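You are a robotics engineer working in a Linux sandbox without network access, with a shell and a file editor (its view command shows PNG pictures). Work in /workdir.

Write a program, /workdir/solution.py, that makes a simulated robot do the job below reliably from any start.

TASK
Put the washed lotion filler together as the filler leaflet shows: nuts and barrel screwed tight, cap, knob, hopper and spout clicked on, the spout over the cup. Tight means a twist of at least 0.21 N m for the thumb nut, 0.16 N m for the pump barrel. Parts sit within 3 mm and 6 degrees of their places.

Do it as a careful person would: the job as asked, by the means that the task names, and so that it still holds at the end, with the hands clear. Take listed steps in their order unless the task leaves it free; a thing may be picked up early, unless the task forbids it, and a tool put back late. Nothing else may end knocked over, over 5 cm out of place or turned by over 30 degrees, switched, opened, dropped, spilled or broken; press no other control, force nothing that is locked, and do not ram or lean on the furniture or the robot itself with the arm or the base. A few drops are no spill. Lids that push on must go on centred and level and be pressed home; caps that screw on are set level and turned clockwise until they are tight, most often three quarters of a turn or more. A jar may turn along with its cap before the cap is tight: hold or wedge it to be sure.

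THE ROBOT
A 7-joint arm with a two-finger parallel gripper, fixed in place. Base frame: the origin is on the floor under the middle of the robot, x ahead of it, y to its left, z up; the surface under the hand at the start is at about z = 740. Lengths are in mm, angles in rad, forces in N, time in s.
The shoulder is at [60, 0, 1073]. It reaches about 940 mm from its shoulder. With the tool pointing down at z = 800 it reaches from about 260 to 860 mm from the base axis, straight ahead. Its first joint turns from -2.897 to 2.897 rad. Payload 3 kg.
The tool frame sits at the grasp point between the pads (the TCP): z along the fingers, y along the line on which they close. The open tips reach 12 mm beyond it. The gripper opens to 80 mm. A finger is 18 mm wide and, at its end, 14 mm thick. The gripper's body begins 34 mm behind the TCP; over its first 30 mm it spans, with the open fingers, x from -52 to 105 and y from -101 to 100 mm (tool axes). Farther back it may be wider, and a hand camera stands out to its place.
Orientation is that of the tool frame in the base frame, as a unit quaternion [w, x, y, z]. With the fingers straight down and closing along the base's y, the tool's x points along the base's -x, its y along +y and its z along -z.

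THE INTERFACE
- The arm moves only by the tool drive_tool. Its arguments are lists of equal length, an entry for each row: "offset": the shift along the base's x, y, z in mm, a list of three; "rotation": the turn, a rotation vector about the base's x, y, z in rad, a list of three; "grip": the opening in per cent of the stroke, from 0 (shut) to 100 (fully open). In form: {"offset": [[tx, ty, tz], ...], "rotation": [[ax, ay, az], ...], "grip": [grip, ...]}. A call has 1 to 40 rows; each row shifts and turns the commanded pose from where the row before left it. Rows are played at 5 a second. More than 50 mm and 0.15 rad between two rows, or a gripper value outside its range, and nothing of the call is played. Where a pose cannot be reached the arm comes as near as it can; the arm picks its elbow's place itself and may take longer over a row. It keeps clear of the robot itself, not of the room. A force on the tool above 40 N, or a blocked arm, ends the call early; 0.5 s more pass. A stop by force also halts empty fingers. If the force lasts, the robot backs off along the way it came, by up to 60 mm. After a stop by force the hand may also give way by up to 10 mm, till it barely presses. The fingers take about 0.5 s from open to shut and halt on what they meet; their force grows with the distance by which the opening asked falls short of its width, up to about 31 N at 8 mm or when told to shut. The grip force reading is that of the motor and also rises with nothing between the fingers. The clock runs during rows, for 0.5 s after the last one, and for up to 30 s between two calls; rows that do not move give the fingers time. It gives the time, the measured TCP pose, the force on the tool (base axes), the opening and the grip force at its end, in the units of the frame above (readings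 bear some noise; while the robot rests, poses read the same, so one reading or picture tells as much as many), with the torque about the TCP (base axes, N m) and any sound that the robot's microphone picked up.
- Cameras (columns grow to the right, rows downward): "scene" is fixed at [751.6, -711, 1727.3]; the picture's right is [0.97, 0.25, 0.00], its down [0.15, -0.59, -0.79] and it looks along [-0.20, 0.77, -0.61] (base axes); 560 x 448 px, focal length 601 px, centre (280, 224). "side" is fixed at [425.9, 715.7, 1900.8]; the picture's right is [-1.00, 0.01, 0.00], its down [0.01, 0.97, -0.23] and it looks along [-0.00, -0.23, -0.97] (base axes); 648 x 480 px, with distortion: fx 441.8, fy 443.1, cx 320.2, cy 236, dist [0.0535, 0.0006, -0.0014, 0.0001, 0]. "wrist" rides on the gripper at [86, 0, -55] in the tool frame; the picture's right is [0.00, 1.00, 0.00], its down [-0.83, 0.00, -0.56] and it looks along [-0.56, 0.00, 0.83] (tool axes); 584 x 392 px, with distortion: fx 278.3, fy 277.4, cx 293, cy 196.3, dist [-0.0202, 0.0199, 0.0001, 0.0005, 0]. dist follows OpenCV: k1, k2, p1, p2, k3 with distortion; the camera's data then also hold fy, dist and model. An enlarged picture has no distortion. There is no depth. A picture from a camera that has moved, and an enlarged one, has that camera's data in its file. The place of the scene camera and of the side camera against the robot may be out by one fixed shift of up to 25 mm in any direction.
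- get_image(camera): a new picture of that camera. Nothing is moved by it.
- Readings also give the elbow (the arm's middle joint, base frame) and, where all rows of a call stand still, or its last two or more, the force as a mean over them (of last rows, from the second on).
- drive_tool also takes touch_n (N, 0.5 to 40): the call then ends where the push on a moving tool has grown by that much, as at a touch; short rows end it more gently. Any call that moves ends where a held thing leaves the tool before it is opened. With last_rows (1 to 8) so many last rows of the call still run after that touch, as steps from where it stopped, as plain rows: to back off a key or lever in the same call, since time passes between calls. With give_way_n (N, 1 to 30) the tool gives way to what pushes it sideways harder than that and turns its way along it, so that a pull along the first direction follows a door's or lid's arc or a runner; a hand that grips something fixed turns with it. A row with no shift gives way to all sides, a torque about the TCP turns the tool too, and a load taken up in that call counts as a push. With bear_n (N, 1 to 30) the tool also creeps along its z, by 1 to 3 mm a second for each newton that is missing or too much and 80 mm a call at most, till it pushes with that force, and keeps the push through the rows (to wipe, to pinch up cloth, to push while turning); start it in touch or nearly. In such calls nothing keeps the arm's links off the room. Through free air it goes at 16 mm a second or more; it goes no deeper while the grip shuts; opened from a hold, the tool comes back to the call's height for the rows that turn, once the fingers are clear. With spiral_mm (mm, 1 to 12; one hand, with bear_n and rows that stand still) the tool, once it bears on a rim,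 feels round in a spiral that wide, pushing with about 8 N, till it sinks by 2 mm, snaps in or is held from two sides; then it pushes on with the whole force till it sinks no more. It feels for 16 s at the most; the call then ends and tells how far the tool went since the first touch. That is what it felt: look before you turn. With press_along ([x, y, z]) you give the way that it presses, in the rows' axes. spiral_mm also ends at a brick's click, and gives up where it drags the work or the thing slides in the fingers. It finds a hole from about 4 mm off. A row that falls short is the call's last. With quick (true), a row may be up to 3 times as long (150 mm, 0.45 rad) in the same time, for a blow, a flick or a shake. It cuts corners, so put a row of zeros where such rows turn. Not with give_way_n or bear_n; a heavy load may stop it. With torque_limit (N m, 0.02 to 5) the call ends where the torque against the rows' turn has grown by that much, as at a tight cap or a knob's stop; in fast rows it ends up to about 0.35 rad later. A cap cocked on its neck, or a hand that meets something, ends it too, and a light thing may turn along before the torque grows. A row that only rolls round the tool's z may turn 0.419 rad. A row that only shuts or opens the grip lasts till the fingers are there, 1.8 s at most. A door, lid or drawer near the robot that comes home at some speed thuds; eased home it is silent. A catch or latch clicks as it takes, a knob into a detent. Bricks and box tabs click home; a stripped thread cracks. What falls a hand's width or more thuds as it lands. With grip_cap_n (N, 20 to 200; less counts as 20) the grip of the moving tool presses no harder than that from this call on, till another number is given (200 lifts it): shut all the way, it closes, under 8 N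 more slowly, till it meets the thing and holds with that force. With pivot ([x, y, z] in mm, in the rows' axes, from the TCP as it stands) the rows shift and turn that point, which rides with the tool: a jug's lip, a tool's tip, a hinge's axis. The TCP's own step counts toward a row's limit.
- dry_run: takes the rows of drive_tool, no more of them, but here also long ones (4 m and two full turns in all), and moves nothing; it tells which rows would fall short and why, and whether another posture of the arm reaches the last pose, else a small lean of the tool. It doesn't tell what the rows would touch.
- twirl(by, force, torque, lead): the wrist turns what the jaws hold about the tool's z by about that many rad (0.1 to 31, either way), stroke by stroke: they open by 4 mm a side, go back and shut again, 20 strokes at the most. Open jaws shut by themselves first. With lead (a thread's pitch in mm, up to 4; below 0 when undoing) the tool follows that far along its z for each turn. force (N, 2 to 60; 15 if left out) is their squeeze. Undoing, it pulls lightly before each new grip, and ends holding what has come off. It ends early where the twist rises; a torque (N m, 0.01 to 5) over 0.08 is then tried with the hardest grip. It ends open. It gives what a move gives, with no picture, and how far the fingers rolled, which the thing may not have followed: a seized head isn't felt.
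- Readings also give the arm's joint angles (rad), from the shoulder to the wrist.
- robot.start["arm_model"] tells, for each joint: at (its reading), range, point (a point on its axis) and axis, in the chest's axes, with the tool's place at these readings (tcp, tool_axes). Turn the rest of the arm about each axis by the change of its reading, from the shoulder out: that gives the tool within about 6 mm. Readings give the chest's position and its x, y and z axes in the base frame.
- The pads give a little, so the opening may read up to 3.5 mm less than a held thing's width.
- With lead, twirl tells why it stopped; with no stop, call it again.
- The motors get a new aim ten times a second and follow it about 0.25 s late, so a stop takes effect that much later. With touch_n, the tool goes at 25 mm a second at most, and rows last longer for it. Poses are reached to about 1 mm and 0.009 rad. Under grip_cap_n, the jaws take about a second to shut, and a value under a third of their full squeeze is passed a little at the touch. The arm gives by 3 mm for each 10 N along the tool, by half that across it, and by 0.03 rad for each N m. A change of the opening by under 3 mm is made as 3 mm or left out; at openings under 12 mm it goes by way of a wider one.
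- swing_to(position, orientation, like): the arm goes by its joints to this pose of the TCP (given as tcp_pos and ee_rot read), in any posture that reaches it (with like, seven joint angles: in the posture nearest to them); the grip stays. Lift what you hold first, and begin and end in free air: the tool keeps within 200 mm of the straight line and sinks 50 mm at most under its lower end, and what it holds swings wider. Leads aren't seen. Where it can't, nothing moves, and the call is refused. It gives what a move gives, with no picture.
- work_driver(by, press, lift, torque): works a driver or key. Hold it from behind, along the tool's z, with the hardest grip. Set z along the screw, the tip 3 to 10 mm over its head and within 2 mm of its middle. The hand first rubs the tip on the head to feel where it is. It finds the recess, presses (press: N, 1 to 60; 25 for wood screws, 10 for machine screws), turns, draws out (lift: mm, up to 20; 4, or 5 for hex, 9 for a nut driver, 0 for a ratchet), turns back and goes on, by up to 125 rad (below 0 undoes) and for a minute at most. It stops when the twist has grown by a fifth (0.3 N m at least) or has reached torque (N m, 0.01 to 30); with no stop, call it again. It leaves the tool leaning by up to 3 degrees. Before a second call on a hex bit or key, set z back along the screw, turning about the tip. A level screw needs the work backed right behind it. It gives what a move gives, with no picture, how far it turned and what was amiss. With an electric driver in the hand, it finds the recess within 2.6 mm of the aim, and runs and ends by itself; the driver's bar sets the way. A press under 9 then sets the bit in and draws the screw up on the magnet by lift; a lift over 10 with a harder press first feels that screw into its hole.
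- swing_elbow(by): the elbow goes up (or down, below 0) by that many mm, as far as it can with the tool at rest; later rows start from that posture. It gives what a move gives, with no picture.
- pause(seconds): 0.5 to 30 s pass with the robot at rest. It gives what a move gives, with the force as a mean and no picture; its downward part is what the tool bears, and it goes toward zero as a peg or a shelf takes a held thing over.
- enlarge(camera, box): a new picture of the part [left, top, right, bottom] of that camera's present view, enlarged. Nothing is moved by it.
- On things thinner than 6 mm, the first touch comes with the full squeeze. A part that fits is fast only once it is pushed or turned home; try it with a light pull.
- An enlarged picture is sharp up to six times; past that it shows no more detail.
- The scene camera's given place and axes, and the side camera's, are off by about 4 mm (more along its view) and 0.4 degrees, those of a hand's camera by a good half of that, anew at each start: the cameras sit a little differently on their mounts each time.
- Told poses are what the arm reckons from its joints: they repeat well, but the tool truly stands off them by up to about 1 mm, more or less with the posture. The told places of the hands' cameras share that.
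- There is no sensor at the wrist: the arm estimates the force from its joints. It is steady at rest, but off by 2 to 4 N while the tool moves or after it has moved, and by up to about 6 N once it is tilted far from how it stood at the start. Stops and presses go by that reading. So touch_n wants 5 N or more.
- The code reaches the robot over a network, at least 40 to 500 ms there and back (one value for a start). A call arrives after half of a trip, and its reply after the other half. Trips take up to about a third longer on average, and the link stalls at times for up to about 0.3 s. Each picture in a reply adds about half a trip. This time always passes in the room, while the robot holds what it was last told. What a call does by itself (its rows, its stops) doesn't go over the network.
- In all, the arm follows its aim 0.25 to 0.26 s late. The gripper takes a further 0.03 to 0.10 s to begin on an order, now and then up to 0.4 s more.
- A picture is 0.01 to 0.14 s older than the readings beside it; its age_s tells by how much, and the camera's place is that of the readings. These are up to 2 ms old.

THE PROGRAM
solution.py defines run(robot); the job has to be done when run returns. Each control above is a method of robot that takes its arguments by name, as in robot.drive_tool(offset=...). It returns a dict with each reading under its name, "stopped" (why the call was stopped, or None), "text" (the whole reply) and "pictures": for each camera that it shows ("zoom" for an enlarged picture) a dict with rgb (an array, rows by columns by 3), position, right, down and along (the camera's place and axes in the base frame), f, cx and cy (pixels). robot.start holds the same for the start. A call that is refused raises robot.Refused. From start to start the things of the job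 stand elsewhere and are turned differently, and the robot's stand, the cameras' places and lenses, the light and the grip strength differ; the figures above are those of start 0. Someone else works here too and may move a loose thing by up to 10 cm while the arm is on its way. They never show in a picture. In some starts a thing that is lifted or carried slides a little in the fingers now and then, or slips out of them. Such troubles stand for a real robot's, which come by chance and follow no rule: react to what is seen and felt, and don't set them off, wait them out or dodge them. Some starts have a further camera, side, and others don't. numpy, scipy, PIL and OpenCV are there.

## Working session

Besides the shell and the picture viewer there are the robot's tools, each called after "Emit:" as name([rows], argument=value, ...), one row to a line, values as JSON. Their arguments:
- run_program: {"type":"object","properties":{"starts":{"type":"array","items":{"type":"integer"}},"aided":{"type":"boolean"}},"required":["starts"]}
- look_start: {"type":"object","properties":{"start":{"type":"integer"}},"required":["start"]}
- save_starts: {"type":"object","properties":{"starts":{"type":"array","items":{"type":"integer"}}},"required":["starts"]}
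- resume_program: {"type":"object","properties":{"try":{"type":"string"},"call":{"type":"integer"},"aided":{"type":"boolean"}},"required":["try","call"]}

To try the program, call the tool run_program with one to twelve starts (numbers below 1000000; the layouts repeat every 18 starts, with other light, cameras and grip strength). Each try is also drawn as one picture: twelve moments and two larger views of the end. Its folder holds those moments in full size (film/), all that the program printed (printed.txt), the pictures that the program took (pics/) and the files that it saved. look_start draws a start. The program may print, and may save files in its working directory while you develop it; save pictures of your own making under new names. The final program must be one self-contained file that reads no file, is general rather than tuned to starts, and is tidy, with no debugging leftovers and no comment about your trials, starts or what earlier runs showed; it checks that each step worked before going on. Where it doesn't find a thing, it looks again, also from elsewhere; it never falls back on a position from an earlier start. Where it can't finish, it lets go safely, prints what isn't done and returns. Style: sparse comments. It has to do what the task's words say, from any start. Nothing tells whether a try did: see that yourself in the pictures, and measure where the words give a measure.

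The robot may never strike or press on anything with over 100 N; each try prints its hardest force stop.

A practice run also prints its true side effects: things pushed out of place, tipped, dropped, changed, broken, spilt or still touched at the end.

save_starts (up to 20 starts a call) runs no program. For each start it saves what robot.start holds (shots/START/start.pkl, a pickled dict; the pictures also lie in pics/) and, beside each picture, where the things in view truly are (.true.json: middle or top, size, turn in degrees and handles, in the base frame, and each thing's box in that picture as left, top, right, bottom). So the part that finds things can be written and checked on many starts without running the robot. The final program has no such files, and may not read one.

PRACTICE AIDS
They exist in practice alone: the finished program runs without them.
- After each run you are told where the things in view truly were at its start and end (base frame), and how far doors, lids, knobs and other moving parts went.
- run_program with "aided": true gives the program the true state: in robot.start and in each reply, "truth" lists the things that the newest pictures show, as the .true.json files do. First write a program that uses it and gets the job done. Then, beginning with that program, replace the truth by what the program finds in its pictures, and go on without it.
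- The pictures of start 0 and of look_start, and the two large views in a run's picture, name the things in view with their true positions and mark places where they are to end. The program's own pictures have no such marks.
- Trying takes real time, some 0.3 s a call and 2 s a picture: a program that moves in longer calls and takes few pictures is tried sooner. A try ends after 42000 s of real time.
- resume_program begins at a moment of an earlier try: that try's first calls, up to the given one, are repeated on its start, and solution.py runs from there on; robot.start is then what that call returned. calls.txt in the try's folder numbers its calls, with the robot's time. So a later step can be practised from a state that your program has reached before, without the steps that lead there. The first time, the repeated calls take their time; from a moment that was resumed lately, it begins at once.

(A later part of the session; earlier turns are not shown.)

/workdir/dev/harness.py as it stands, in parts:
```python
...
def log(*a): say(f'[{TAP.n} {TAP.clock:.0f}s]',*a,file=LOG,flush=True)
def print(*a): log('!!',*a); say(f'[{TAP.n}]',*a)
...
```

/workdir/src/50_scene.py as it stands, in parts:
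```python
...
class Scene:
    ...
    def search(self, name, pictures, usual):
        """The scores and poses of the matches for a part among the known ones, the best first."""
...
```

Emit:
run_program(starts=[160,161,162,163,164,165,166,167,168,169,170,171], aided=true)

```text
start 160: the program ran to its end; ended at 1899 s after 829 calls; force stops 0; side effects: none; picture: runs/063_start160/film.png
truly, at the start (base frame, mm): filler base middle [345.0, 492.0, 777.0], turned -55.0 degrees; valve block middle [156.0, 772.0, 759.0], turned -40.0 degrees; check valve middle [-68.0, 658.0, 759.0], turned -40.0 degrees; check valve middle [-2.0, 628.0, 759.0], turned -44.0 degrees; gasket middle [57.0, 652.0, 755.0], turned -40.0 degrees; port cover middle [106.0, 712.0, 766.0], turned -40.0 degrees; piston middle [538.0, 258.0, 812.0], turned -45.0 degrees; dose collar middle [514.0, 158.0, 753.0], turned 24.0 degrees; drip cup middle [395.0, 245.0, 756.0], turned -45.0 degrees; hopper lid middle [494.0, 333.0, 760.0], turned -144.0 degrees; thumb nut middle [36.0, 573.0, 753.0], turned -40.0 degrees; thumb nut middle [187.0, 439.0, 748.0], turned -176.0 degrees; pump barrel middle [595.0, 310.0, 764.0], turned -100.0 degrees; barrel cap middle [460.0, 180.0, 754.0], turned -45.0 degrees; plunger knob middle [536.0, 88.0, 758.0], turned 141.0 degrees; spout middle [641.0, 176.0, 752.0], turned -163.0 degrees
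truly, at the end (base frame, mm): filler base middle [345.0, 492.0, 777.0], turned -55.0 degrees; valve block middle [378.0, 514.0, 765.0], turned -55.0 degrees; check valve middle [346.0, 559.0, 777.0], turned -83.0 degrees; check valve middle [409.0, 469.0, 777.0], turned -65.0 degrees; gasket middle [377.0, 515.0, 781.0], turned -55.0 degrees; port cover middle [378.0, 514.0, 796.0], turned -55.0 degrees; piston middle [378.0, 514.0, 872.0], turned -3.0 degrees; dose collar middle [378.0, 514.0, 902.0], turned -25.0 degrees; drip cup middle [347.0, 427.0, 762.0], turned -35.0 degrees; hopper lid middle [347.0, 559.0, 911.0], turned 125.0 degrees; thumb nut middle [434.0, 432.0, 801.0], turned -142.0 degrees; thumb nut middle [320.0, 597.0, 801.0], turned 168.0 degrees; pump barrel middle [378.0, 514.0, 841.0], turned 146.0 degrees; barrel cap middle [378.0, 514.0, 885.0], turned -9.0 degrees; plunger knob middle [378.0, 514.0, 939.0], turned -171.0 degrees; spout middle [381.0, 449.0, 827.0], turned -55.0 degrees
end 829 calls 1899 s, cpu 119

start 161: the program ran to its end; ended at 2203 s after 886 calls; force stops 1, the hardest at 65 N; side effects: none; picture: runs/063_start161/film.png
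truly, at the start (base frame, mm): filler base middle [306.0, 524.0, 777.0], turned -132.0 degrees; valve block middle [240.0, 812.0, 759.0], turned -57.0 degrees; check valve middle [-28.0, 768.0, 759.0], turned -23.0 degrees; check valve middle [28.0, 716.0, 759.0], turned -57.0 degrees; gasket middle [109.0, 728.0, 755.0], turned -57.0 degrees; port cover middle [174.0, 770.0, 766.0], turned -57.0 degrees; piston middle [538.0, 329.0, 812.0], turned -45.0 degrees; dose collar middle [564.0, 223.0, 753.0], turned -33.0 degrees; drip cup middle [395.0, 316.0, 756.0], turned -45.0 degrees; hopper lid middle [458.0, 371.0, 760.0], turned 127.0 degrees; thumb nut middle [65.0, 659.0, 753.0], turned -57.0 degrees; thumb nut middle [67.0, 606.0, 753.0], turned 31.0 degrees; pump barrel middle [615.0, 372.0, 764.0], turned -143.0 degrees; barrel cap middle [473.0, 238.0, 754.0], turned 24.0 degrees; plunger knob middle [525.0, 186.0, 758.0], turned -45.0 degrees; spout middle [687.0, 283.0, 752.0], turned -144.0 degrees
truly, at the end (base frame, mm): filler base middle [306.0, 524.0, 777.0], turned -133.0 degrees; valve block middle [334.0, 497.0, 765.0], turned -133.0 degrees; check valve middle [372.0, 537.0, 777.0], turned -51.0 degrees; check valve middle [297.0, 456.0, 777.0], turned -100.0 degrees; gasket middle [335.0, 496.0, 781.0], turned -133.0 degrees; port cover middle [335.0, 497.0, 796.0], turned -133.0 degrees; piston middle [335.0, 497.0, 872.0], turned -14.0 degrees; dose collar middle [335.0, 497.0, 902.0], turned 17.0 degrees; drip cup middle [242.0, 508.0, 762.0], turned -119.0 degrees; hopper lid middle [372.0, 537.0, 911.0], turned -68.0 degrees; thumb nut middle [403.0, 570.0, 801.0], turned -96.0 degrees; thumb nut middle [266.0, 424.0, 801.0],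 turned 39.0 degrees; pump barrel middle [335.0, 497.0, 841.0], turned -75.0 degrees; barrel cap middle [335.0, 497.0, 885.0], turned 76.0 degrees; plunger knob middle [335.0, 497.0, 939.0], turned -9.0 degrees; spout middle [272.0, 480.0, 827.0], turned -133.0 degrees
[364] barrel: the barrel is not where it was
[647] spout: the fingers met something beside the spout
end 886 calls 2203 s, cpu 199

start 162: the program ran to its end; ended at 2110 s after 785 calls; force stops 0; side effects: none; picture: runs/063_start162/film.png
truly, at the start (base frame, mm): filler base middle [361.0, 452.0, 777.0], turned -46.0 degrees; valve block middle [213.0, 739.0, 759.0], turned -45.0 degrees; check valve middle [-35.0, 633.0, 759.0], turned 179.0 degrees; check valve middle [46.0, 601.0, 759.0], turned 134.0 degrees; gasket middle [103.0, 629.0, 755.0], turned -45.0 degrees; port cover middle [158.0, 684.0, 766.0], turned -45.0 degrees; piston middle [576.0, 221.0, 812.0], turned -45.0 degrees; dose collar middle [602.0, 112.0, 753.0], turned -135.0 degrees; drip cup middle [415.0, 220.0, 756.0], turned -117.0 degrees; hopper lid middle [501.0, 309.0, 760.0], turned -5.0 degrees; thumb nut middle [74.0, 553.0, 753.0], turned -45.0 degrees; thumb nut middle [213.0, 385.0, 748.0], turned -146.0 degrees; pump barrel middle [647.0, 292.0, 792.0], turned -45.0 degrees; barrel cap middle [498.0, 143.0, 754.0], turned -45.0 degrees; plunger knob middle [534.0, 97.0, 758.0], turned 118.0 degrees; spout middle [657.0, 210.0, 754.0], turned 82.0 degrees
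truly, at the end (base frame, mm): filler base middle [361.0, 451.0, 777.0], turned -46.0 degrees; valve block middle [390.0, 478.0, 765.0], turned -46.0 degrees; check valve middle [428.0, 439.0, 777.0], turned 175.0 degrees; check valve middle [352.0, 518.0, 777.0], turned 116.0 degrees; gasket middle [391.0, 478.0, 781.0], turned -46.0 degrees; port cover middle [390.0, 479.0, 796.0], turned -46.0 degrees; piston middle [389.0, 479.0, 872.0], turned -13.0 degrees; dose collar middle [389.0, 479.0, 902.0], turned -171.0 degrees; drip cup middle [375.0, 387.0, 762.0], turned -87.0 degrees; hopper lid middle [352.0, 518.0, 911.0], turned -95.0 degrees; thumb nut middle [321.0, 550.0, 801.0], turned -65.0 degrees; thumb nut middle [459.0, 406.0, 801.0], turned 138.0 degrees; pump barrel middle [390.0, 479.0, 841.0], turned 18.0 degrees; barrel cap middle [390.0, 479.0, 885.0], turned 36.0 degrees; plunger knob middle [389.0, 479.0, 939.0], turned 161.0 degrees; spout middle [403.0, 415.0, 827.0], turned -45.0 degrees
end 785 calls 2110 s, cpu 98

start 163: the program ran to its end; ended at 2168 s after 877 calls; force stops 0; side effects: none; picture: runs/063_start163/film.png
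truly, at the start (base frame, mm): filler base middle [340.0, 535.0, 777.0], turned -162.0 degrees; valve block middle [198.0, 810.0, 759.0], turned -54.0 degrees; check valve middle [-16.0, 746.0, 759.0], turned -96.0 degrees; check valve middle [-8.0, 701.0, 759.0], turned -54.0 degrees; gasket middle [72.0, 718.0, 755.0], turned -54.0 degrees; port cover middle [111.0, 787.0, 766.0], turned 117.0 degrees; piston middle [538.0, 329.0, 812.0], turned -45.0 degrees; dose collar middle [537.0, 243.0, 753.0], turned -168.0 degrees; drip cup middle [401.0, 303.0, 756.0], turned 139.0 degrees; hopper lid middle [448.0, 375.0, 760.0], turned 155.0 degrees; thumb nut middle [32.0, 646.0, 753.0], turned -54.0 degrees; thumb nut middle [87.0, 573.0, 753.0], turned -107.0 degrees; pump barrel middle [571.0, 379.0, 764.0], turned 53.0 degrees; barrel cap middle [460.0, 251.0, 754.0], turned -45.0 degrees; plunger knob middle [603.0, 325.0, 758.0], turned 132.0 degrees; spout middle [643.0, 288.0, 754.0], turned -145.0 degrees
truly, at the end (base frame, mm): filler base middle [341.0, 535.0, 777.0], turned -163.0 degrees; valve block middle [353.0, 497.0, 765.0], turned -163.0 degrees; check valve middle [405.0, 513.0, 777.0], turned -144.0 degrees; check valve middle [300.0, 481.0, 777.0], turned -94.0 degrees; gasket middle [352.0, 498.0, 781.0], turned -163.0 degrees; port cover middle [352.0, 497.0, 796.0], turned -163.0 degrees; piston middle [351.0, 497.0, 872.0], turned -22.0 degrees; dose collar middle [351.0, 497.0, 902.0], turned -81.0 degrees; drip cup middle [278.0, 553.0, 762.0], turned -164.0 degrees; hopper lid middle [404.0, 514.0, 911.0], turned 149.0 degrees; thumb nut middle [448.0, 527.0, 801.0], turned -147.0 degrees; thumb nut middle [257.0, 467.0, 801.0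], turned 172.0 degrees; pump barrel middle [352.0, 497.0, 841.0], turned -1.0 degrees; barrel cap middle [352.0, 497.0, 885.0], turned -19.0 degrees; plunger knob middle [351.0, 497.0, 939.0], turned -126.0 degrees; spout middle [289.0, 514.0, 827.0], turned -163.0 degrees
[440] barrel: the barrel slipped out of the fingers
end 877 calls 2168 s, cpu 117

start 164: the program ran to its end; ended at 1764 s after 794 calls; force stops 1, the hardest at 40 N; side effects: none; picture: runs/063_start164/film.png
truly, at the start (base frame, mm): filler base middle [336.0, 392.0, 777.0], turned -47.0 degrees; valve block middle [257.0, 763.0, 759.0], turned -45.0 degrees; check valve middle [-6.0, 670.0, 759.0], turned -50.0 degrees; check valve middle [90.0, 626.0, 759.0], turned 47.0 degrees; gasket middle [146.0, 653.0, 755.0], turned -45.0 degrees; port cover middle [202.0, 708.0, 766.0], turned -45.0 degrees; piston middle [609.0, 258.0, 812.0], turned -45.0 degrees; dose collar middle [631.0, 185.0, 753.0], turned 137.0 degrees; drip cup middle [452.0, 252.0, 756.0], turned -71.0 degrees; hopper lid middle [540.0, 320.0, 760.0], turned -45.0 degrees; thumb nut middle [129.0, 554.0, 753.0], turned -164.0 degrees; thumb nut middle [207.0, 492.0, 751.0], turned 56.0 degrees; pump barrel middle [672.0, 334.0, 764.0], turned 67.0 degrees; barrel cap middle [543.0, 148.0, 754.0], turned 76.0 degrees; plunger knob middle [620.0, 127.0, 758.0], turned -168.0 degrees; spout middle [708.0, 283.0, 754.0], turned -179.0 degrees
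truly, at the end (base frame, mm): filler base middle [336.0, 392.0, 777.0], turned -47.0 degrees; valve block middle [366.0, 420.0, 765.0], turned -47.0 degrees; check valve middle [327.0, 460.0, 777.0], turned -65.0 degrees; check valve middle [403.0, 380.0, 777.0], turned 35.0 degrees; gasket middle [365.0, 420.0, 781.0], turned -46.0 degrees; port cover middle [365.0, 420.0, 796.0], turned -47.0 degrees; piston middle [364.0, 421.0, 872.0], turned -12.0 degrees; dose collar middle [364.0, 421.0, 902.0], turned -179.0 degrees; drip cup middle [348.0, 328.0, 762.0], turned 30.0 degrees; hopper lid middle [327.0, 460.0, 911.0], turned -110.0 degrees; thumb nut middle [296.0, 493.0, 801.0], turned -179.0 degrees; thumb nut middle [434.0, 347.0, 801.0], turned -20.0 degrees; pump barrel middle [365.0, 420.0, 841.0], turned 15.0 degrees; barrel cap middle [365.0, 420.0, 885.0], turned 52.0 degrees; plunger knob middle [364.0, 421.0, 939.0], turned -118.0 degrees; spout middle [377.0, 357.0, 827.0], turned -47.0 degrees
[67] valve 1: the valve 1 is not where it was
end 794 calls 1764 s, cpu 109

start 165: the program ran to its end; ended at 2152 s after 898 calls; force stops 0; side effects: none; picture: runs/063_start165/film.png
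truly, at the start (base frame, mm): filler base middle [405.0, 477.0, 777.0], turned -43.0 degrees; valve block middle [232.0, 771.0, 759.0], turned -45.0 degrees; check valve middle [9.0, 682.0, 759.0], turned 59.0 degrees; check valve middle [45.0, 633.0, 759.0], turned -45.0 degrees; gasket middle [122.0, 661.0, 755.0], turned -45.0 degrees; port cover middle [174.0, 732.0, 766.0], turned 137.0 degrees; piston middle [609.0, 258.0, 812.0], turned -45.0 degrees; dose collar middle [666.0, 165.0, 753.0], turned 88.0 degrees; drip cup middle [455.0, 251.0, 756.0], turned 57.0 degrees; hopper lid middle [540.0, 344.0, 760.0], turned 137.0 degrees; thumb nut middle [91.0, 611.0, 753.0], turned 120.0 degrees; thumb nut middle [250.0, 426.0, 748.0], turned -25.0 degrees; pump barrel middle [696.0, 281.0, 764.0], turned 47.0 degrees; barrel cap middle [531.0, 180.0, 754.0], turned -45.0 degrees; plunger knob middle [623.0, 135.0, 758.0], turned 25.0 degrees; spout middle [750.0, 225.0, 752.0], turned -151.0 degrees
truly, at the end (base frame, mm): filler base middle [405.0, 476.0, 777.0], turned -43.0 degrees; valve block middle [433.0, 505.0, 765.0], turned -43.0 degrees; check valve middle [473.0, 468.0, 777.0], turned 47.0 degrees; check valve middle [393.0, 543.0, 777.0], turned -82.0 degrees; gasket middle [432.0, 505.0, 781.0], turned -43.0 degrees; port cover middle [433.0, 505.0, 796.0], turned -43.0 degrees; piston middle [433.0, 505.0, 872.0], turned -23.0 degrees; dose collar middle [433.0, 505.0, 902.0], turned 119.0 degrees; drip cup middle [422.0, 413.0, 762.0], turned 90.0 degrees; hopper lid middle [393.0, 544.0, 911.0], turned 53.0 degrees; thumb nut middle [506.0, 437.0, 801.0], turned 32.0 degrees; thumb nut middle [360.0, 573.0, 801.0], turned -25.0 degrees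; pump barrel middle [433.0, 505.0, 841.0], turned -23.0 degrees; barrel cap middle [433.0, 505.0, 885.0], turned 14.0 degrees; plunger knob middle [433.0, 505.0, 939.0], turned 73.0 degrees; spout middle [448.0, 444.0, 827.0], turned -46.0 degrees
[409] barrel: the barrel is not where it was
[757] spout: the spout is not where it was
end 898 calls 2152 s, cpu 178

start 166: the program ran to its end; ended at 1908 s after 833 calls; force stops 0; side effects: none; picture: runs/063_start166/film.png
truly, at the start (base frame, mm): filler base middle [381.0, 467.0, 777.0], turned -53.0 degrees; valve block middle [221.0, 728.0, 759.0], turned -45.0 degrees; check valve middle [-31.0, 645.0, 759.0], turned 93.0 degrees; check valve middle [41.0, 604.0, 759.0], turned 143.0 degrees; gasket middle [111.0, 617.0, 755.0], turned -45.0 degrees; port cover middle [166.0, 672.0, 766.0], turned -45.0 degrees; piston middle [578.0, 225.0, 812.0], turned -46.0 degrees; dose collar middle [587.0, 128.0, 753.0], turned 145.0 degrees; drip cup middle [435.0, 214.0, 756.0], turned -46.0 degrees; hopper lid middle [510.0, 288.0, 760.0], turned -46.0 degrees; thumb nut middle [54.0, 536.0, 753.0], turned 14.0 degrees; thumb nut middle [220.0, 382.0, 748.0], turned 69.0 degrees; pump barrel middle [630.0, 256.0, 764.0], turned 104.0 degrees; barrel cap middle [500.0, 121.0, 754.0], turned 65.0 degrees; plunger knob middle [580.0, 65.0, 758.0], turned -46.0 degrees; spout middle [686.0, 158.0, 752.0], turned -95.0 degrees
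truly, at the end (base frame, mm): filler base middle [381.0, 466.0, 777.0], turned -53.0 degrees; valve block middle [413.0, 490.0, 765.0], turned -53.0 degrees; check valve middle [446.0, 446.0, 777.0], turned 57.0 degrees; check valve middle [380.0, 534.0, 777.0], turned 121.0 degrees; gasket middle [413.0, 490.0, 781.0], turned -53.0 degrees; port cover middle [412.0, 490.0, 796.0], turned -53.0 degrees; piston middle [413.0, 490.0, 872.0], turned -12.0 degrees; dose collar middle [412.0, 490.0, 902.0], turned 88.0 degrees; drip cup middle [386.0, 401.0, 762.0], turned -18.0 degrees; hopper lid middle [380.0, 535.0, 911.0], turned -108.0 degrees; thumb nut middle [473.0, 410.0, 801.0], turned -49.0 degrees; thumb nut middle [353.0, 570.0, 801.0], turned 58.0 degrees; pump barrel middle [412.0, 490.0, 841.0], turned -29.0 degrees; barrel cap middle [412.0, 490.0, 885.0], turned 118.0 degrees; plunger knob middle [413.0, 490.0, 939.0], turned -1.0 degrees; spout middle [418.0, 425.0, 827.0], turned -53.0 degrees
end 833 calls 1908 s, cpu 95

start 167: the program ran to its end; ended at 2246 s after 958 calls; force stops 0; side effects: none; picture: runs/063_start167/film.png
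truly, at the start (base frame, mm): filler base middle [567.0, 162.0, 777.0], turned -95.0 degrees; valve block middle [669.0, 482.0, 759.0], turned -85.0 degrees; check valve middle [436.0, 553.0, 759.0], turned -100.0 degrees; check valve middle [437.0, 498.0, 759.0], turned -85.0 degrees; gasket middle [514.0, 470.0, 755.0], turned -85.0 degrees; port cover middle [591.0, 476.0, 766.0], turned -85.0 degrees; piston middle [563.0, -148.0, 812.0], turned -90.0 degrees; dose collar middle [579.0, -202.0, 753.0], turned 3.0 degrees; drip cup middle [453.0, -56.0, 756.0], turned -90.0 degrees; hopper lid middle [535.0, -36.0, 760.0], turned -50.0 degrees; thumb nut middle [443.0, 430.0, 753.0], turned -85.0 degrees; thumb nut middle [430.0, 216.0, 748.0], turned 104.0 degrees; pump barrel middle [666.0, -177.0, 764.0], turned -160.0 degrees; barrel cap middle [453.0, -198.0, 754.0], turned 52.0 degrees; plunger knob middle [523.0, -230.0, 758.0], turned -1.0 degrees; spout middle [660.0, -294.0, 755.0], turned -107.0 degrees
truly, at the end (base frame, mm): filler base middle [567.0, 162.0, 777.0], turned -95.0 degrees; valve block middle [607.0, 159.0, 765.0], turned -95.0 degrees; check valve middle [612.0, 214.0, 777.0], turned -123.0 degrees; check valve middle [602.0, 105.0, 777.0], turned -98.0 degrees; gasket middle [607.0, 158.0, 781.0], turned -95.0 degrees; port cover middle [607.0, 160.0, 796.0], turned -95.0 degrees; piston middle [607.0, 160.0, 872.0], turned -60.0 degrees; dose collar middle [607.0, 160.0, 902.0], turned -36.0 degrees; drip cup middle [528.0, 111.0, 762.0], turned -65.0 degrees; hopper lid middle [612.0, 214.0, 911.0], turned -2.0 degrees; thumb nut middle [598.0, 59.0, 801.0], turned -155.0 degrees; thumb nut middle [616.0, 258.0, 801.0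], turned 96.0 degrees; pump barrel middle [607.0, 160.0, 841.0], turned -90.0 degrees; barrel cap middle [607.0, 160.0, 885.0], turned 104.0 degrees; plunger knob middle [607.0, 160.0, 939.0], turned 29.0 degrees; spout middle [567.0, 107.0, 827.0], turned -95.0 degrees
[245] nut 2: the nut 2 is not where it was
[292] nut 2: the nut 2 slipped out of the fingers
[503] barrel: the barrel is not where it was
[558] barrel: the barrel slipped out of the fingers
[782] cup: the cup slipped out of the fingers
end 958 calls 2246 s, cpu 195

start 168: the program ran to its end; ended at 1913 s after 744 calls; force stops 0; side effects: none; picture: runs/063_start168/film.png
truly, at the start (base frame, mm): filler base middle [511.0, 204.0, 777.0], turned 37.0 degrees; valve block middle [678.0, 540.0, 759.0], turned -83.0 degrees; check valve middle [440.0, 586.0, 759.0], turned -179.0 degrees; check valve middle [425.0, 530.0, 759.0], turned 165.0 degrees; gasket middle [523.0, 522.0, 755.0], turned -83.0 degrees; port cover middle [601.0, 531.0, 766.0], turned -83.0 degrees; piston middle [563.0, -98.0, 812.0], turned -90.0 degrees; dose collar middle [586.0, -215.0, 753.0], turned 38.0 degrees; drip cup middle [453.0, -6.0, 756.0], turned -90.0 degrees; hopper lid middle [558.0, -6.0, 760.0], turned -90.0 degrees; thumb nut middle [454.0, 479.0, 753.0], turned -83.0 degrees; thumb nut middle [470.0, 390.0, 753.0], turned 103.0 degrees; pump barrel middle [641.0, -89.0, 764.0], turned 36.0 degrees; barrel cap middle [453.0, -98.0, 754.0], turned -90.0 degrees; plunger knob middle [456.0, -229.0, 758.0], turned -91.0 degrees; spout middle [627.0, -161.0, 754.0], turned -180.0 degrees
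truly, at the end (base frame, mm): filler base middle [510.0, 204.0, 777.0], turned 37.0 degrees; valve block middle [487.0, 237.0, 765.0], turned 37.0 degrees; check valve middle [531.0, 270.0, 777.0], turned 154.0 degrees; check valve middle [443.0, 204.0, 777.0], turned 138.0 degrees; gasket middle [486.0, 236.0, 781.0], turned -143.0 degrees; port cover middle [487.0, 236.0, 796.0], turned 37.0 degrees; piston middle [487.0, 237.0, 872.0], turned -55.0 degrees; dose collar middle [487.0, 236.0, 902.0], turned 23.0 degrees; drip cup middle [575.0, 210.0, 762.0], turned -145.0 degrees; hopper lid middle [444.0, 203.0, 911.0], turned -62.0 degrees; thumb nut middle [407.0, 176.0, 801.0], turned -123.0 degrees; thumb nut middle [566.0, 297.0, 801.0], turned 31.0 degrees; pump barrel middle [487.0, 236.0, 841.0], turned 47.0 degrees; barrel cap middle [487.0, 236.0, 885.0], turned -46.0 degrees; plunger knob middle [487.0, 237.0, 939.0], turned -36.0 degrees; spout middle [552.0, 242.0, 827.0], turned 37.0 degrees
end 744 calls 1913 s, cpu 90

start 169: the program ran to its end; ended at 2032 s after 871 calls; force stops 0; side effects: none; picture: runs/063_start169/film.png
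truly, at the start (base frame, mm): filler base middle [369.0, 516.0, 777.0], turned -52.0 degrees; valve block middle [214.0, 801.0, 759.0], turned -50.0 degrees; check valve middle [-3.0, 738.0, 759.0], turned -51.0 degrees; check valve middle [1.0, 665.0, 759.0], turned -109.0 degrees; gasket middle [95.0, 699.0, 755.0], turned -50.0 degrees; port cover middle [155.0, 750.0, 766.0], turned -50.0 degrees; piston middle [589.0, 274.0, 812.0], turned -47.0 degrees; dose collar middle [627.0, 183.0, 753.0], turned -47.0 degrees; drip cup middle [454.0, 260.0, 756.0], turned -132.0 degrees; hopper lid middle [522.0, 337.0, 760.0], turned -47.0 degrees; thumb nut middle [61.0, 626.0, 753.0], turned -50.0 degrees; thumb nut middle [181.0, 498.0, 748.0], turned 104.0 degrees; pump barrel middle [644.0, 327.0, 764.0], turned 72.0 degrees; barrel cap middle [509.0, 198.0, 754.0], turned -47.0 degrees; plunger knob middle [611.0, 133.0, 758.0], turned -67.0 degrees; spout middle [689.0, 217.0, 754.0], turned -169.0 degrees
truly, at the end (base frame, mm): filler base middle [369.0, 516.0, 777.0], turned -52.0 degrees; valve block middle [401.0, 541.0, 765.0], turned -52.0 degrees; check valve middle [434.0, 497.0, 777.0], turned -66.0 degrees; check valve middle [367.0, 584.0, 777.0], turned -145.0 degrees; gasket middle [401.0, 541.0, 781.0], turned -52.0 degrees; port cover middle [400.0, 540.0, 796.0], turned -52.0 degrees; piston middle [400.0, 540.0, 872.0], turned -24.0 degrees; dose collar middle [400.0, 540.0, 902.0], turned 0.0 degrees; drip cup middle [374.0, 451.0, 762.0], turned -105.0 degrees; hopper lid middle [367.0, 584.0, 911.0], turned -106.0 degrees; thumb nut middle [339.0, 620.0, 801.0], turned -71.0 degrees; thumb nut middle [461.0, 462.0, 801.0], turned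 20.0 degrees; pump barrel middle [400.0, 540.0, 841.0], turned -62.0 degrees; barrel cap middle [400.0, 540.0, 885.0], turned 1.0 degrees; plunger knob middle [400.0, 540.0, 939.0], turned -35.0 degrees; spout middle [406.0, 476.0, 827.0], turned -52.0 degrees
[44] block: the block slipped out of the fingers
[196] gasket: the gasket does not sit in its place
[500] piston: the piston is not where it was
end 871 calls 2032 s, cpu 142

start 170: the program ran to its end; ended at 2113 s after 838 calls; force stops 0; side effects: none; picture: runs/063_start170/film.png
truly, at the start (base frame, mm): filler base middle [325.0, 470.0, 777.0], turned 65.0 degrees; valve block middle [237.0, 801.0, 759.0], turned -49.0 degrees; check valve middle [-2.0, 725.0, 759.0], turned -49.0 degrees; check valve middle [17.0, 667.0, 759.0], turned 25.0 degrees; gasket middle [120.0, 699.0, 755.0], turned -49.0 degrees; port cover middle [179.0, 750.0, 766.0], turned -49.0 degrees; piston middle [573.0, 293.0, 812.0], turned -45.0 degrees; dose collar middle [601.0, 158.0, 753.0], turned 119.0 degrees; drip cup middle [440.0, 262.0, 756.0], turned 45.0 degrees; hopper lid middle [518.0, 371.0, 760.0], turned 42.0 degrees; thumb nut middle [70.0, 640.0, 753.0], turned 107.0 degrees; thumb nut middle [255.0, 609.0, 751.0], turned -172.0 degrees; pump barrel middle [626.0, 351.0, 764.0], turned 86.0 degrees; barrel cap middle [496.0, 216.0, 754.0], turned -45.0 degrees; plunger knob middle [539.0, 174.0, 758.0], turned 45.0 degrees; spout middle [653.0, 265.0, 754.0], turned 27.0 degrees
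truly, at the end (base frame, mm): filler base middle [322.0, 469.0, 777.0], turned 65.0 degrees; valve block middle [286.0, 487.0, 765.0], turned 65.0 degrees; check valve middle [310.0, 536.0, 777.0], turned -83.0 degrees; check valve middle [263.0, 437.0, 777.0], turned -1.0 degrees; gasket middle [285.0, 487.0, 781.0], turned -115.0 degrees; port cover middle [287.0, 486.0, 796.0], turned 65.0 degrees; piston middle [286.0, 485.0, 872.0], turned -15.0 degrees; dose collar middle [286.0, 485.0, 902.0], turned -171.0 degrees; drip cup middle [378.0, 504.0, 762.0], turned -105.0 degrees; hopper lid middle [263.0, 436.0, 911.0], turned 67.0 degrees; thumb nut middle [243.0, 396.0, 801.0], turned 61.0 degrees; thumb nut middle [329.0, 577.0, 801.0], turned 108.0 degrees; pump barrel middle [287.0, 486.0, 841.0], turned -23.0 degrees; barrel cap middle [287.0, 486.0, 885.0], turned -9.0 degrees; plunger knob middle [286.0, 485.0, 939.0], turned 92.0 degrees; spout middle [341.0, 521.0, 827.0], turned 65.0 degrees
[141] gasket: the gasket does not sit in its place
[635] spout: the spout is not where it was
end 838 calls 2113 s, cpu 255

start 171: the program ran to its end; ended at 2152 s after 860 calls; force stops 0; side effects: none; picture: runs/063_start171/film.png
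truly, at the start (base frame, mm): filler base middle [381.0, 485.0, 777.0], turned -135.0 degrees; valve block middle [243.0, 850.0, 759.0], turned -42.0 degrees; check valve middle [19.0, 752.0, 759.0], turned 72.0 degrees; check valve middle [65.0, 701.0, 759.0], turned -42.0 degrees; gasket middle [139.0, 734.0, 755.0], turned -42.0 degrees; port cover middle [191.0, 792.0, 766.0], turned -42.0 degrees; piston middle [604.0, 339.0, 812.0], turned -44.0 degrees; dose collar middle [631.0, 268.0, 753.0], turned 35.0 degrees; drip cup middle [461.0, 324.0, 756.0], turned -44.0 degrees; hopper lid middle [559.0, 390.0, 760.0], turned -11.0 degrees; thumb nut middle [116.0, 656.0, 753.0], turned -42.0 degrees; thumb nut middle [322.0, 648.0, 748.0], turned 22.0 degrees; pump barrel middle [692.0, 361.0, 764.0], turned 46.0 degrees; barrel cap middle [527.0, 260.0, 754.0], turned -44.0 degrees; plunger knob middle [607.0, 177.0, 758.0], turned -24.0 degrees; spout middle [676.0, 300.0, 754.0], turned 137.0 degrees
truly, at the end (base frame, mm): filler base middle [380.0, 485.0, 777.0], turned -136.0 degrees; valve block middle [408.0, 457.0, 765.0], turned 44.0 degrees; check valve middle [369.0, 418.0, 777.0], turned 42.0 degrees; check valve middle [447.0, 495.0, 777.0], turned -82.0 degrees; gasket middle [408.0, 456.0, 781.0], turned -136.0 degrees; port cover middle [408.0, 456.0, 796.0], turned -136.0 degrees; piston middle [407.0, 456.0, 872.0], turned -14.0 degrees; dose collar middle [407.0, 456.0, 902.0], turned 69.0 degrees; drip cup middle [316.0, 472.0, 762.0], turned -154.0 degrees; hopper lid middle [447.0, 495.0, 911.0], turned 5.0 degrees; thumb nut middle [336.0, 386.0, 801.0], turned -84.0 degrees; thumb nut middle [479.0, 526.0, 801.0], turned -41.0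 degrees; pump barrel middle [408.0, 456.0, 841.0], turned 2.0 degrees; barrel cap middle [408.0, 456.0, 885.0], turned -23.0 degrees; plunger knob middle [407.0, 456.0, 939.0], turned 14.0 degrees; spout middle [345.0, 443.0, 827.0], turned -137.0 degrees
[82] block: the block slipped out of the fingers
[150] valve 1: the valve 1 is not where it was
end 860 calls 2152 s, cpu 137
```

```bash
cd /workdir; for r in 161 164; do grep -B9 -A7 "passed its limit" runs/063_start$r/log.txt | cut -c1-250; echo; done; grep -A12 "plan spout.*seat" runs/063_start165/log.txt | tail -1 >/dev/null; awk '/plan spout.*seat/ {f=1} /mark hopper/ {f=0} f' runs/063_start165/log.txt | grep -v "travel\|trim" | cut -c1-200 | tail -22; ls runs | tail -2
```

```text
[173 336s] travel [336.93 499.   862.92] tops [889. 863.] miss [1.1  0.14] astray 1
[174 336s]   in hand cover [ 0.19 -0.    2.58] [-0.14  0.37 -0.46] score 0.87 seen 0.66
[175 338s]   trim [ 0.54 -0.55  0.  ] [-1.38 -1.48 -3.2 ]
[176 340s]   trim [ 0.64 -0.05  0.  ] [ 2.21  2.36 -1.35]
[177 341s]   trim [-0.06 -0.25  0.  ] [-0.13 -0.14 -1.36]
[178 345s]    > drive_tool {'touch_n': 7} | ft_force: [-1.5, -1.0, -2.1] opening: 27.3 stopped in row 14: the force on the tool changed by as much as was asked; the commanded pose now lies on the row's line, as far along as the tool got
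[178 345s]   sink gap 8.39 off [-0.12  0.77] [-1.5 -1.  -2.1]
[179 346s]    > drive_tool {'touch_n': 12} | ft_force: [-1.4, -0.6, -2.8] opening: 27.3 stopped in row 4: the force on the tool changed by as much as was asked; the commanded pose now lies on the row's line, as far along as the tool got
[179 346s]   sink gap 8.29 off [-0.38  0.65] [-1.4 -0.6 -2.8]
[180 350s]    > drive_tool {'bear_n': 9, 'spiral_mm': 3} | ft_force: [-1.3, -0.2, -2.0] mean force: [-2.03, -1.34, 2.62] opening: 27.7 the tool went since the first touch: [-0.2, -1.3, -10.3] stopped in row 3: the force on the tool passed its limit a
[180 350s]   sink gap -2.01 off [-0.52 -0.63] [-2.03 -1.34  2.62]
[184 355s]   confirm cover [ 0.4   0.16 -0.44] [ 0.01  0.05 -0.61] score 0.87 seen 0.79
[184 355s]    truth cover [336.0, 497.0, 796.0] [783.0, 809.0] yaw -133.0 tilt 0 
[184 355s] == mark nut 1 cpu 41
[184 355s] plan nut 1 merit 1.00 seat (array([ 0.,  0., 15.]), 0.0, [12.0, 12.0], [1.0])
[187 365s] travel [ 62.57 661.57 834.94] tops [905. 905.] miss [1.21 0.61] astray 25
[188 365s]   sight nut 1 [ 64.98 660.89 745.72] z[  0.   0. 100.] yaw98.8 moved [ 2.41 -0.68  0.78] score 0.87 seen 1.00

[48 101s] travel [361.95 311.71 857.75] tops [885. 858.] miss [0.64 0.36] astray 3
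[49 101s]   target base [110.  -3.  50.] [  -3. -110.   20.] moved [ 0.25 -0.28 -0.13] yaw -46.75 score 0.76 seen 0.42
[50 103s] travel [365.45 421.29 857.62] tops [857. 858.] miss [0.76 0.51] astray 11
[51 103s]   in hand block [ 0.02  0.02 -0.02] [-0.08 -0.04 -0.02] score 0.96 seen 0.43
[52 105s]   trim [0.41 0.03 0.  ] [ 1.08 -1.15 -1.17]
[53 107s]    > drive_tool {'touch_n': 7} | ft_force: [0.1, 0.8, -2.9] opening: 49.9 stopped in row 7: the force on the tool changed by as much as was asked; the commanded pose now lies on the row's line, as far along as the tool got
[53 107s]   sink gap 41.56 off [-0.04  0.35] [ 0.1  0.8 -2.9]
[54 108s]    > drive_tool {'touch_n': 12} | ft_force: [-0.7, -0.2, 0.0] opening: 49.9 stopped in row 2: the force on the tool changed by as much as was asked; the commanded pose now lies on the row's line, as far along as the tool got
[54 108s]   sink gap 41.56 off [-0.05  0.41] [-0.7 -0.2  0. ]
[55 114s]    > drive_tool {'bear_n': 9, 'spiral_mm': 3} | ft_force: [0.3, 0.2, -2.6] mean force: [-0.38, -0.51, 1.05] opening: 49.9 the tool went since the first touch: [-0.1, -0.6, -39.1] stopped in row 3: the force on the tool passed its limit at 4
[56 115s]   sink gap 0.62 off [-0.29  0.95] [0.3 0.3 2.4]
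[60 121s]   confirm block [ 0.42  0.54 -0.62] [-0.36 -0.   -0.18] score 0.94 seen 0.73
[60 121s]    truth block [366.0, 420.0, 765.0] [751.0, 779.0] yaw -47.0 tilt 0 
[60 121s] == mark valve 1 cpu 35
[61 124s] travel [ 373.13  417.58 1080.  ] tops [ 863. 1080.] miss [1.72 0.73] astray 4
[62 125s] plan valve 1 merit 0.52 seat (array([ 0. ,  0. , 32.5]), 0.0, [12.0, 12.0], [0.52])
[64 134s] travel [ -6.36 670.46 852.49] tops [1075.  905.] miss [0.84 0.47] astray 40

[751 1866s]   sink gap 0.57 off [ 0.88 -0.2 ] [-0.6 -1.2 -1.3]
[754 1872s] plan spout merit 0.28 seat (array([ 3.21,  2.31, 23.51]), 0.72, [12.0, 12.0], [0.28])
[757 1879s]   sight spout [473.63 468.22 798.78] z[ 6.35 -5.77 99.63] yaw-42.9 moved [-0.7  -1.06 -0.31] score 0.50 seen 0.91
[757 1879s] !! spout: the spout is not where it was
[785 1919s]   base 0.70 -> 0.80 [-1.46 -1.07 -0.12] -0.09
[785 1919s]   tray [145.84 688.   740.04] z[  0.   0. 100.] yaw135.0 0.92
[785 1919s]   tray [600.55 253.79 740.14] z[  0.   0. 100.] yaw135.0 0.93
[785 1919s] survey: stray [] missing []
[794 1945s]    identify 0.08:0.76 0.08:0.77 0.11:0.48 0.08:0.77 3.06:0.66 3.06:0.64 3.06:0.64
[794 1945s]   examine spout [472.96 469.08 798.02] 3 views: [471.89 469.09 796.82] z[-4.75 -6.92 99.65] yaw-41.4 score 0.77 seen 0.97
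[794 1945s]    truth spout [448.0, 440.0, 826.0] [788.0, 864.0] yaw -41.0 tilt 5 
[794 1945s]   confirm spout [0.52 0.5  2.31] [4.54 0.77 1.52] score 0.76 seen 0.97
[794 1945s]    truth spout [448.0, 440.0, 826.0] [788.0, 864.0] yaw -41.0 tilt 5 
[794 1945s]   base 0.50 -> 0.75 [1.24 1.12 0.05] -0.36
[794 1945s]   confirm spout [-0.83 -0.26  2.27] [4.53 0.63 1.92] score 0.76 seen 0.98
[794 1945s]    truth spout [448.0, 440.0, 826.0] [788.0, 864.0] yaw -41.0 tilt 5 
[801 1995s]    > drive_tool {'touch_n': 6} | ft_force: [0.0, -2.5, 0.5] opening: 12.2 stopped in row 7: the force on the tool changed by as much as was asked; the commanded pose now lies on the row's 
[801 1995s]   tips touch 0.4 [-0.59 -0.26 -0.76]
[811 2007s]    > drive_tool {} | ft_force: [1.3, -2.4, 20.5] mean force: [1.32, -2.33, 20.59] opening: 12.2 heard: snap
[811 2007s]   pressed 1.7 [ 1.79  0.54 19.89] snap
[815 2013s]   confirm spout [ 0.12  0.18 -1.32] [-0.12  0.1  -2.33] score 0.95 seen 0.93
[815 2013s]    truth spout [448.0, 444.0, 827.0] [793.0, 861.0] yaw -46.0 tilt 0 
063_start170
063_start171
```

```bash
cd /workdir; python3 - <<'EOF'
import glob,re,collections
N=collections.Counter()
for f in sorted(glob.glob('runs/0[456]*/log.txt')):
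    step=None; prev=''
    L=open(f).read().split('\n')
    for k,l in enumerate(L):
        m=re.search(r'== mark (.*) cpu',l)
        if m: step=m.group(1); N[step]+=1
        if 'spiral_mm' in l or 'passed its limit' in l:
            g=lambda x:(re.search(r'sink gap (.*?\])',x) or [0,''])[1]
            print(f[5:17],step,'spiral' if 'spiral_mm' in l else '',g(L[k-1]),'->',g(L[k+1]),(re.search(r'first touch: (\[.*?\])',l) or [0,''])[1],(re.search(r'limit at (\d+)',l) or [0,''])[1])
print(N)
EOF
grep -h "sink gap" -A0 runs/063*/log.txt >/dev/null; for r in runs/063*; do awk '/mark cover/ {f=1} /mark nut 1 / {f=0} f' $r/log.txt | grep "sink gap\|confirm" | cut -c1-90 | tr '\n' ' '; echo; done
```

```text
040_start116 piston spiral 5.02 off [1.04 1.4 ] ->  [1.6, -2.0, -1.3] 
041_start108 block spiral 41.62 off [ 0.61 -0.01] -> -0.88 off [1.03 0.83] [0.3, 0.5, -42.2] 
041_start108 gasket spiral 6.57 off [-0.4   0.71] -> -3.83 off [ 0.75 -0.94] [0.8, -1.8, -10.4] 
041_start109 nut 2 spiral 18.50 off [-0.04  0.34] ->  [-8.7, 3.5, -1.9] 
041_start109 nut 2 spiral 16.22 off [ 0.27 -0.08] ->  [-4.7, 2.3, -4.9] 
041_start109 nut 2 spiral 11.82 off [-0.36  0.18] -> -2.25 off [-10.8    5.32] [-10.8, 4.9, -13.9] 
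041_start110 hopper spiral 15.04 off [0.27 0.6 ] ->  [-1.1, 0.6, -1.1] 
041_start114 barrel   ->   56
041_start115 gasket spiral 6.79 off [-0.33  0.21] -> -2.23 off [ 1.   -0.96] [1.6, -0.8, -9.2] 
041_start117 cover spiral 4.42 off [0.26 0.25] -> -1.18 off [1.14 0.47] [1.0, 0.0, -5.4] 
041_start120 spout spiral 4.53 off [ 0.22 -0.19] ->  [-0.8, -0.8, 0.2] 
041_start120 spout spiral 3.11 off [1.24 0.57] ->  [-1.0, 0.1, 0.4] 
041_start120 spout spiral 2.05 off [ 0.62 -0.04] ->  [-0.1, 0.3, 0.2] 
041_start120 hopper spiral 13.65 off [0.41 0.55] ->  [0.0, 0.1, -0.4] 
041_start120 hopper spiral 13.47 off [-0.25 -0.25] ->  [4.4, -0.8, 0.0] 
041_start120 hopper spiral 11.90 off [-0.14  0.15] ->  [5.4, -0.4, -0.5] 
041_start124 gasket spiral 2.76 off [ 0.42 -0.09] -> -3.33 off [0.4 0.4] [0.2, -0.5, -4.7] 
041_start125 spout   ->   40
043_start128 cover spiral 9.04 off [0.9 0.3] -> -1.15 off [-0.44  0.47] [-1.6, 0.1, -10.1] 
043_start128 nut 2 spiral 3.30 off [0.07 0.01] ->  [-0.9, -0.6, 0.0] 
043_start128 nut 2 spiral 2.94 off [-0.32  0.44] ->  [-0.2, -0.7, -0.1] 
043_start128 nut 2   ->   51
043_start128 nut 2   ->   51
043_start128 nut 2   ->   43
043_start128 nut 2   ->   43
043_start128 nut 2   ->   40
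043_start128 nut 2   ->   40
043_start128 nut 2   ->   43
043_start128 nut 2   ->   43
043_start129 cover   -> -0.98 off [0.06 0.31]  60
043_start132 block spiral 35.34 off [-0.25  0.63] -> -0.32 off [-0.56  0.26] [-1.4, -1.3, -35.6] 
043_start133 nut 2 spiral 12.16 off [0.62 1.21] -> -1.04 off [0.29 0.4 ] [-0.3, -0.8, -7.9] 
043_start134 block spiral 40.73 off [-0.44  0.3 ] -> -0.57 off [ 0.12 -0.4 ] [0.5, -0.3, -12.4] 
043_start137 piston spiral 2.13 off [ 0.66 -0.34] -> 2.13 off [4.   0.81] [2.3, 0.3, 0.2] 
043_start137 piston spiral 1.94 off [0.14 0.29] -> 1.74 off [ 0.92 -1.4 ] [-0.1, -2.4, 0.0] 
048_start135 gasket spiral 6.08 off [0.54 0.16] -> 0.36 off [ 0.36 -0.32] [-0.9, -0.9, -5.4] 
048_start135 gasket spiral 4.85 off [0.17 0.52] -> -5.06 off [-0.01 -0.09] [0.1, -0.7, -9.6] 
049_start128 gasket spiral 2.37 off [0.39 0.95] -> -6.30 off [ 0.47 -1.1 ] [-0.5, -1.4, -8.5] 
049_start139 nut 2 spiral 11.91 off [-0.21  0.04] -> -0.49 off [-0.94 -0.26] [-0.6, 0.0, -10.0] 
049_start143 block spiral 63.31 off [0.38 0.44] ->  [1.5, 3.0, -22.0] 
049_start143 block spiral 63.21 off [0.6  0.31] ->  [1.3, 3.1, -22.0] 
049_start143 block spiral 63.20 off [ 0.5  -0.06] ->  [3.2, 3.5, -8.2] 
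049_start145 gasket spiral 7.20 off [ 0.7  -0.79] -> -7.11 off [0.64 0.34] [-0.2, 0.4, -1.4] 
049_start146 gasket spiral 6.29 off [-0.6   0.78] -> -3.40 off [1.41 0.05] [1.8, -0.5, -9.6] 
049_start147 block spiral 34.35 off [0.02 0.73] -> 1.60 off [-0.7   1.07] [-0.5, -1.2, -25.5] 
051_start127 cover spiral 8.80 off [-0.24  0.09] -> -1.60 off [-0.07 -0.2 ] [0.4, -0.6, -10.1] 
051_start129 block spiral 35.22 off [-0.07  0.72] -> -0.07 off [-1.11  1.41] [-0.4, -0.3, -35.3] 
051_start136 block spiral 35.32 off [-0.31  1.27] ->  [2.5, -1.5, -34.4] 
051_start137 block spiral 34.24 off [0.41 0.91] ->  [0.0, 0.0, 0.0] 
052_start135 gasket spiral 2.20 off [0.64 0.13] -> -4.07 off [-1.03  0.41] [-1.3, 1.0, -6.2] 
052_start135 cover spiral 9.68 off [0.41 0.48] -> -0.32 off [ 1.01 -0.32] [0.5, -0.7, -10.0] 
057_start150 cup spiral 2.58 off [ 0.4  -0.53] -> -0.91 off [-1.01 -1.04] [-0.9, -1.3, -0.2] 
057_start150 spout   ->   40
057_start150 spout   ->   40
057_start155 block spiral 41.65 off [-0.17 -0.54] ->  [-0.7, -0.1, -41.9] 
057_start156 block spiral 39.71 off [0.06 0.69] -> -2.79 off [1.36 0.19] [1.3, -0.7, -1.5] 
057_start156 cover  -1.13 off [-0.19  0.38] ->   46
057_start159 block spiral 34.38 off [-0.58  0.32] -> -2.02 off [-1.07 -1.73] [-1.3, -1.8, -1.6] 
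063_start160 lid spiral 1.76 off [0.65 1.06] -> 0.94 off [2.15 2.45] [0.8, 1.5, -0.5] 
063_start161 block spiral 64.24 off [0.55 0.58] -> 0.12 off [-0.35 -1.35] [-0.5, -2.5, -22.8] 
063_start161 cover spiral 8.29 off [-0.38  0.65] -> -2.01 off [-0.52 -0.63] [-0.2, -1.3, -10.3] 65
063_start161 lid spiral 4.02 off [0.46 0.12] ->  [2.6, 0.6, -0.6] 
063_start163 block spiral 63.45 off [ 0.05 -0.15] ->  [-0.5, -1.3, -21.6] 
063_start163 block spiral 41.30 off [-0.15 -1.49] -> 0.27 off [ 0.35 -1.1 ] [0.3, -0.3, -34.9] 
063_start163 cover spiral 7.45 off [-0.79  0.44] -> -2.65 off [-0.38  0.41] [0.1, 0.1, -10.0] 
063_start164 block spiral 41.56 off [-0.05  0.41] -> 0.62 off [-0.29  0.95] [-0.1, -0.6, -39.1] 40
063_start170 cover spiral 7.27 off [-0.12  0.42] -> -2.84 off [-0.06 -1.22] [-0.3, -1.4, -0.2] 
Counter({'block': 83, 'gasket': 82, 'valve 1': 81, 'valve 2': 79, 'cover': 77, 'nut 1': 72, 'spout': 63, 'nut 2': 61, 'barrel': 60, 'piston': 60, 'cap': 60, 'collar': 60, 'hopper': 60, 'knob': 59, 'cup': 58, 'lid': 56, 'nut 1b': 36})
[175 301s]   sink gap 6.82 off [ 0.58 -0.03] [ 0.6  1.2 -2.4] [176 302s]   sink gap 0.12 off [0.38 0.07] [ 1.1  1.4 -2.9] [180 307s]   confirm cover [ 0.29  0.3  -1.3 ] [-0.18 -0.1  -0.04] score 0.85 seen 0.80 
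[178 345s]   sink gap 8.39 off [-0.12  0.77] [-1.5 -1.  -2.1] [179 346s]   sink gap 8.29 off [-0.38  0.65] [-1.4 -0.6 -2.8] [180 350s]   sink gap -2.01 off [-0.52 -0.63] [-2.03 -1.34  2.62] [184 355s]   confirm cover [ 0.4   0.16 -0.44] [ 0.01  0.05 -0.61] score 0.87 seen 0.79 
[177 376s]   sink gap -1.07 off [0.48 0.47] [ 0.   0.7 -0.4] [181 383s]   confirm cover [-0.29  0.15 -0.66] [ 0.16 -0.    0.11] score 0.83 seen 0.78 
[175 342s]   sink gap 7.45 off [-0.84  0.71] [ 1.6  0.3 -0.6] [176 343s]   sink gap 7.45 off [-0.79  0.44] [1.2 1.2 0.6] [177 347s]   sink gap -2.65 off [-0.38  0.41] [1.05 0.23 4.91] [181 353s]   confirm cover [ 0.45 -0.89 -0.65] [0.49 0.15 0.09] score 0.88 seen 0.78 
[213 382s]   sink gap 0.87 off [0.47 0.11] [ 0.7  0.3 -1.4] [217 388s]   confirm cover [ 0.46  0.52 -0.44] [ 0.31 -0.17 -0.12] score 0.88 seen 0.80 
[179 331s]   sink gap 2.79 off [0.52 0.2 ] [-1.2 -0.7 -3.6] [180 332s]   sink gap 0.59 off [0.22 0.  ] [-0.6 -1.2 -3.7] [184 338s]   confirm cover [0.   0.57 0.02] [ 0.42  0.13 -0.11] score 0.87 seen 0.79 
[178 308s]   sink gap 0.24 off [-0.53 -0.03] [-0.4 -0.5 -1.6] [182 313s]   confirm cover [-0.09 -0.09 -0.39] [ 0.03  0.03 -0.1 ] score 0.83 seen 0.79 
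[181 333s]   sink gap -0.80 off [0.03 0.33] [-0.5  2.3 -2.7] [185 339s]   confirm cover [-0.33 -0.03 -0.42] [ 0.1  -0.08  0.04] score 0.84 seen 0.77 
[164 336s]   sink gap 0.28 off [ 0.54 -0.08] [-1.4 -0.2 -3. ] [168 342s]   confirm cover [ 0.37 -0.59 -0.63] [ 0.23 -0.03  0.01] score 0.85 seen 0.80 
[282 538s]   sink gap 0.00 off [-0.47 -0.71] [-0.3 -0.7 -3.4] [286 544s]   confirm cover [ 0.64 -0.17 -0.42] [ 0.79 -0.48 -0.01] score 0.87 seen 0.80 
[218 410s]   sink gap 7.57 off [0.01 0.55] [ 0.4 -0.7 -3.5] [219 411s]   sink gap 7.27 off [-0.12  0.42] [ 0.9 -0.4 -4.1] [220 418s]   sink gap -2.84 off [-0.06 -1.22] [-0.33 -1.68  3.98] [224 424s]   confirm cover [-0.3  -0.69 -0.22] [ 0.41 -0.32 -0.  ] score 0.87 seen 0.79 
[299 631s]   sink gap -0.44 off [-0.14  0.  ] [ 0.4  1.3 -3. ] [303 637s]   confirm cover [ 0.25 -0.02 -0.36] [ 0.11 -0.09  0.2 ] score 0.93 seen 0.80 
```

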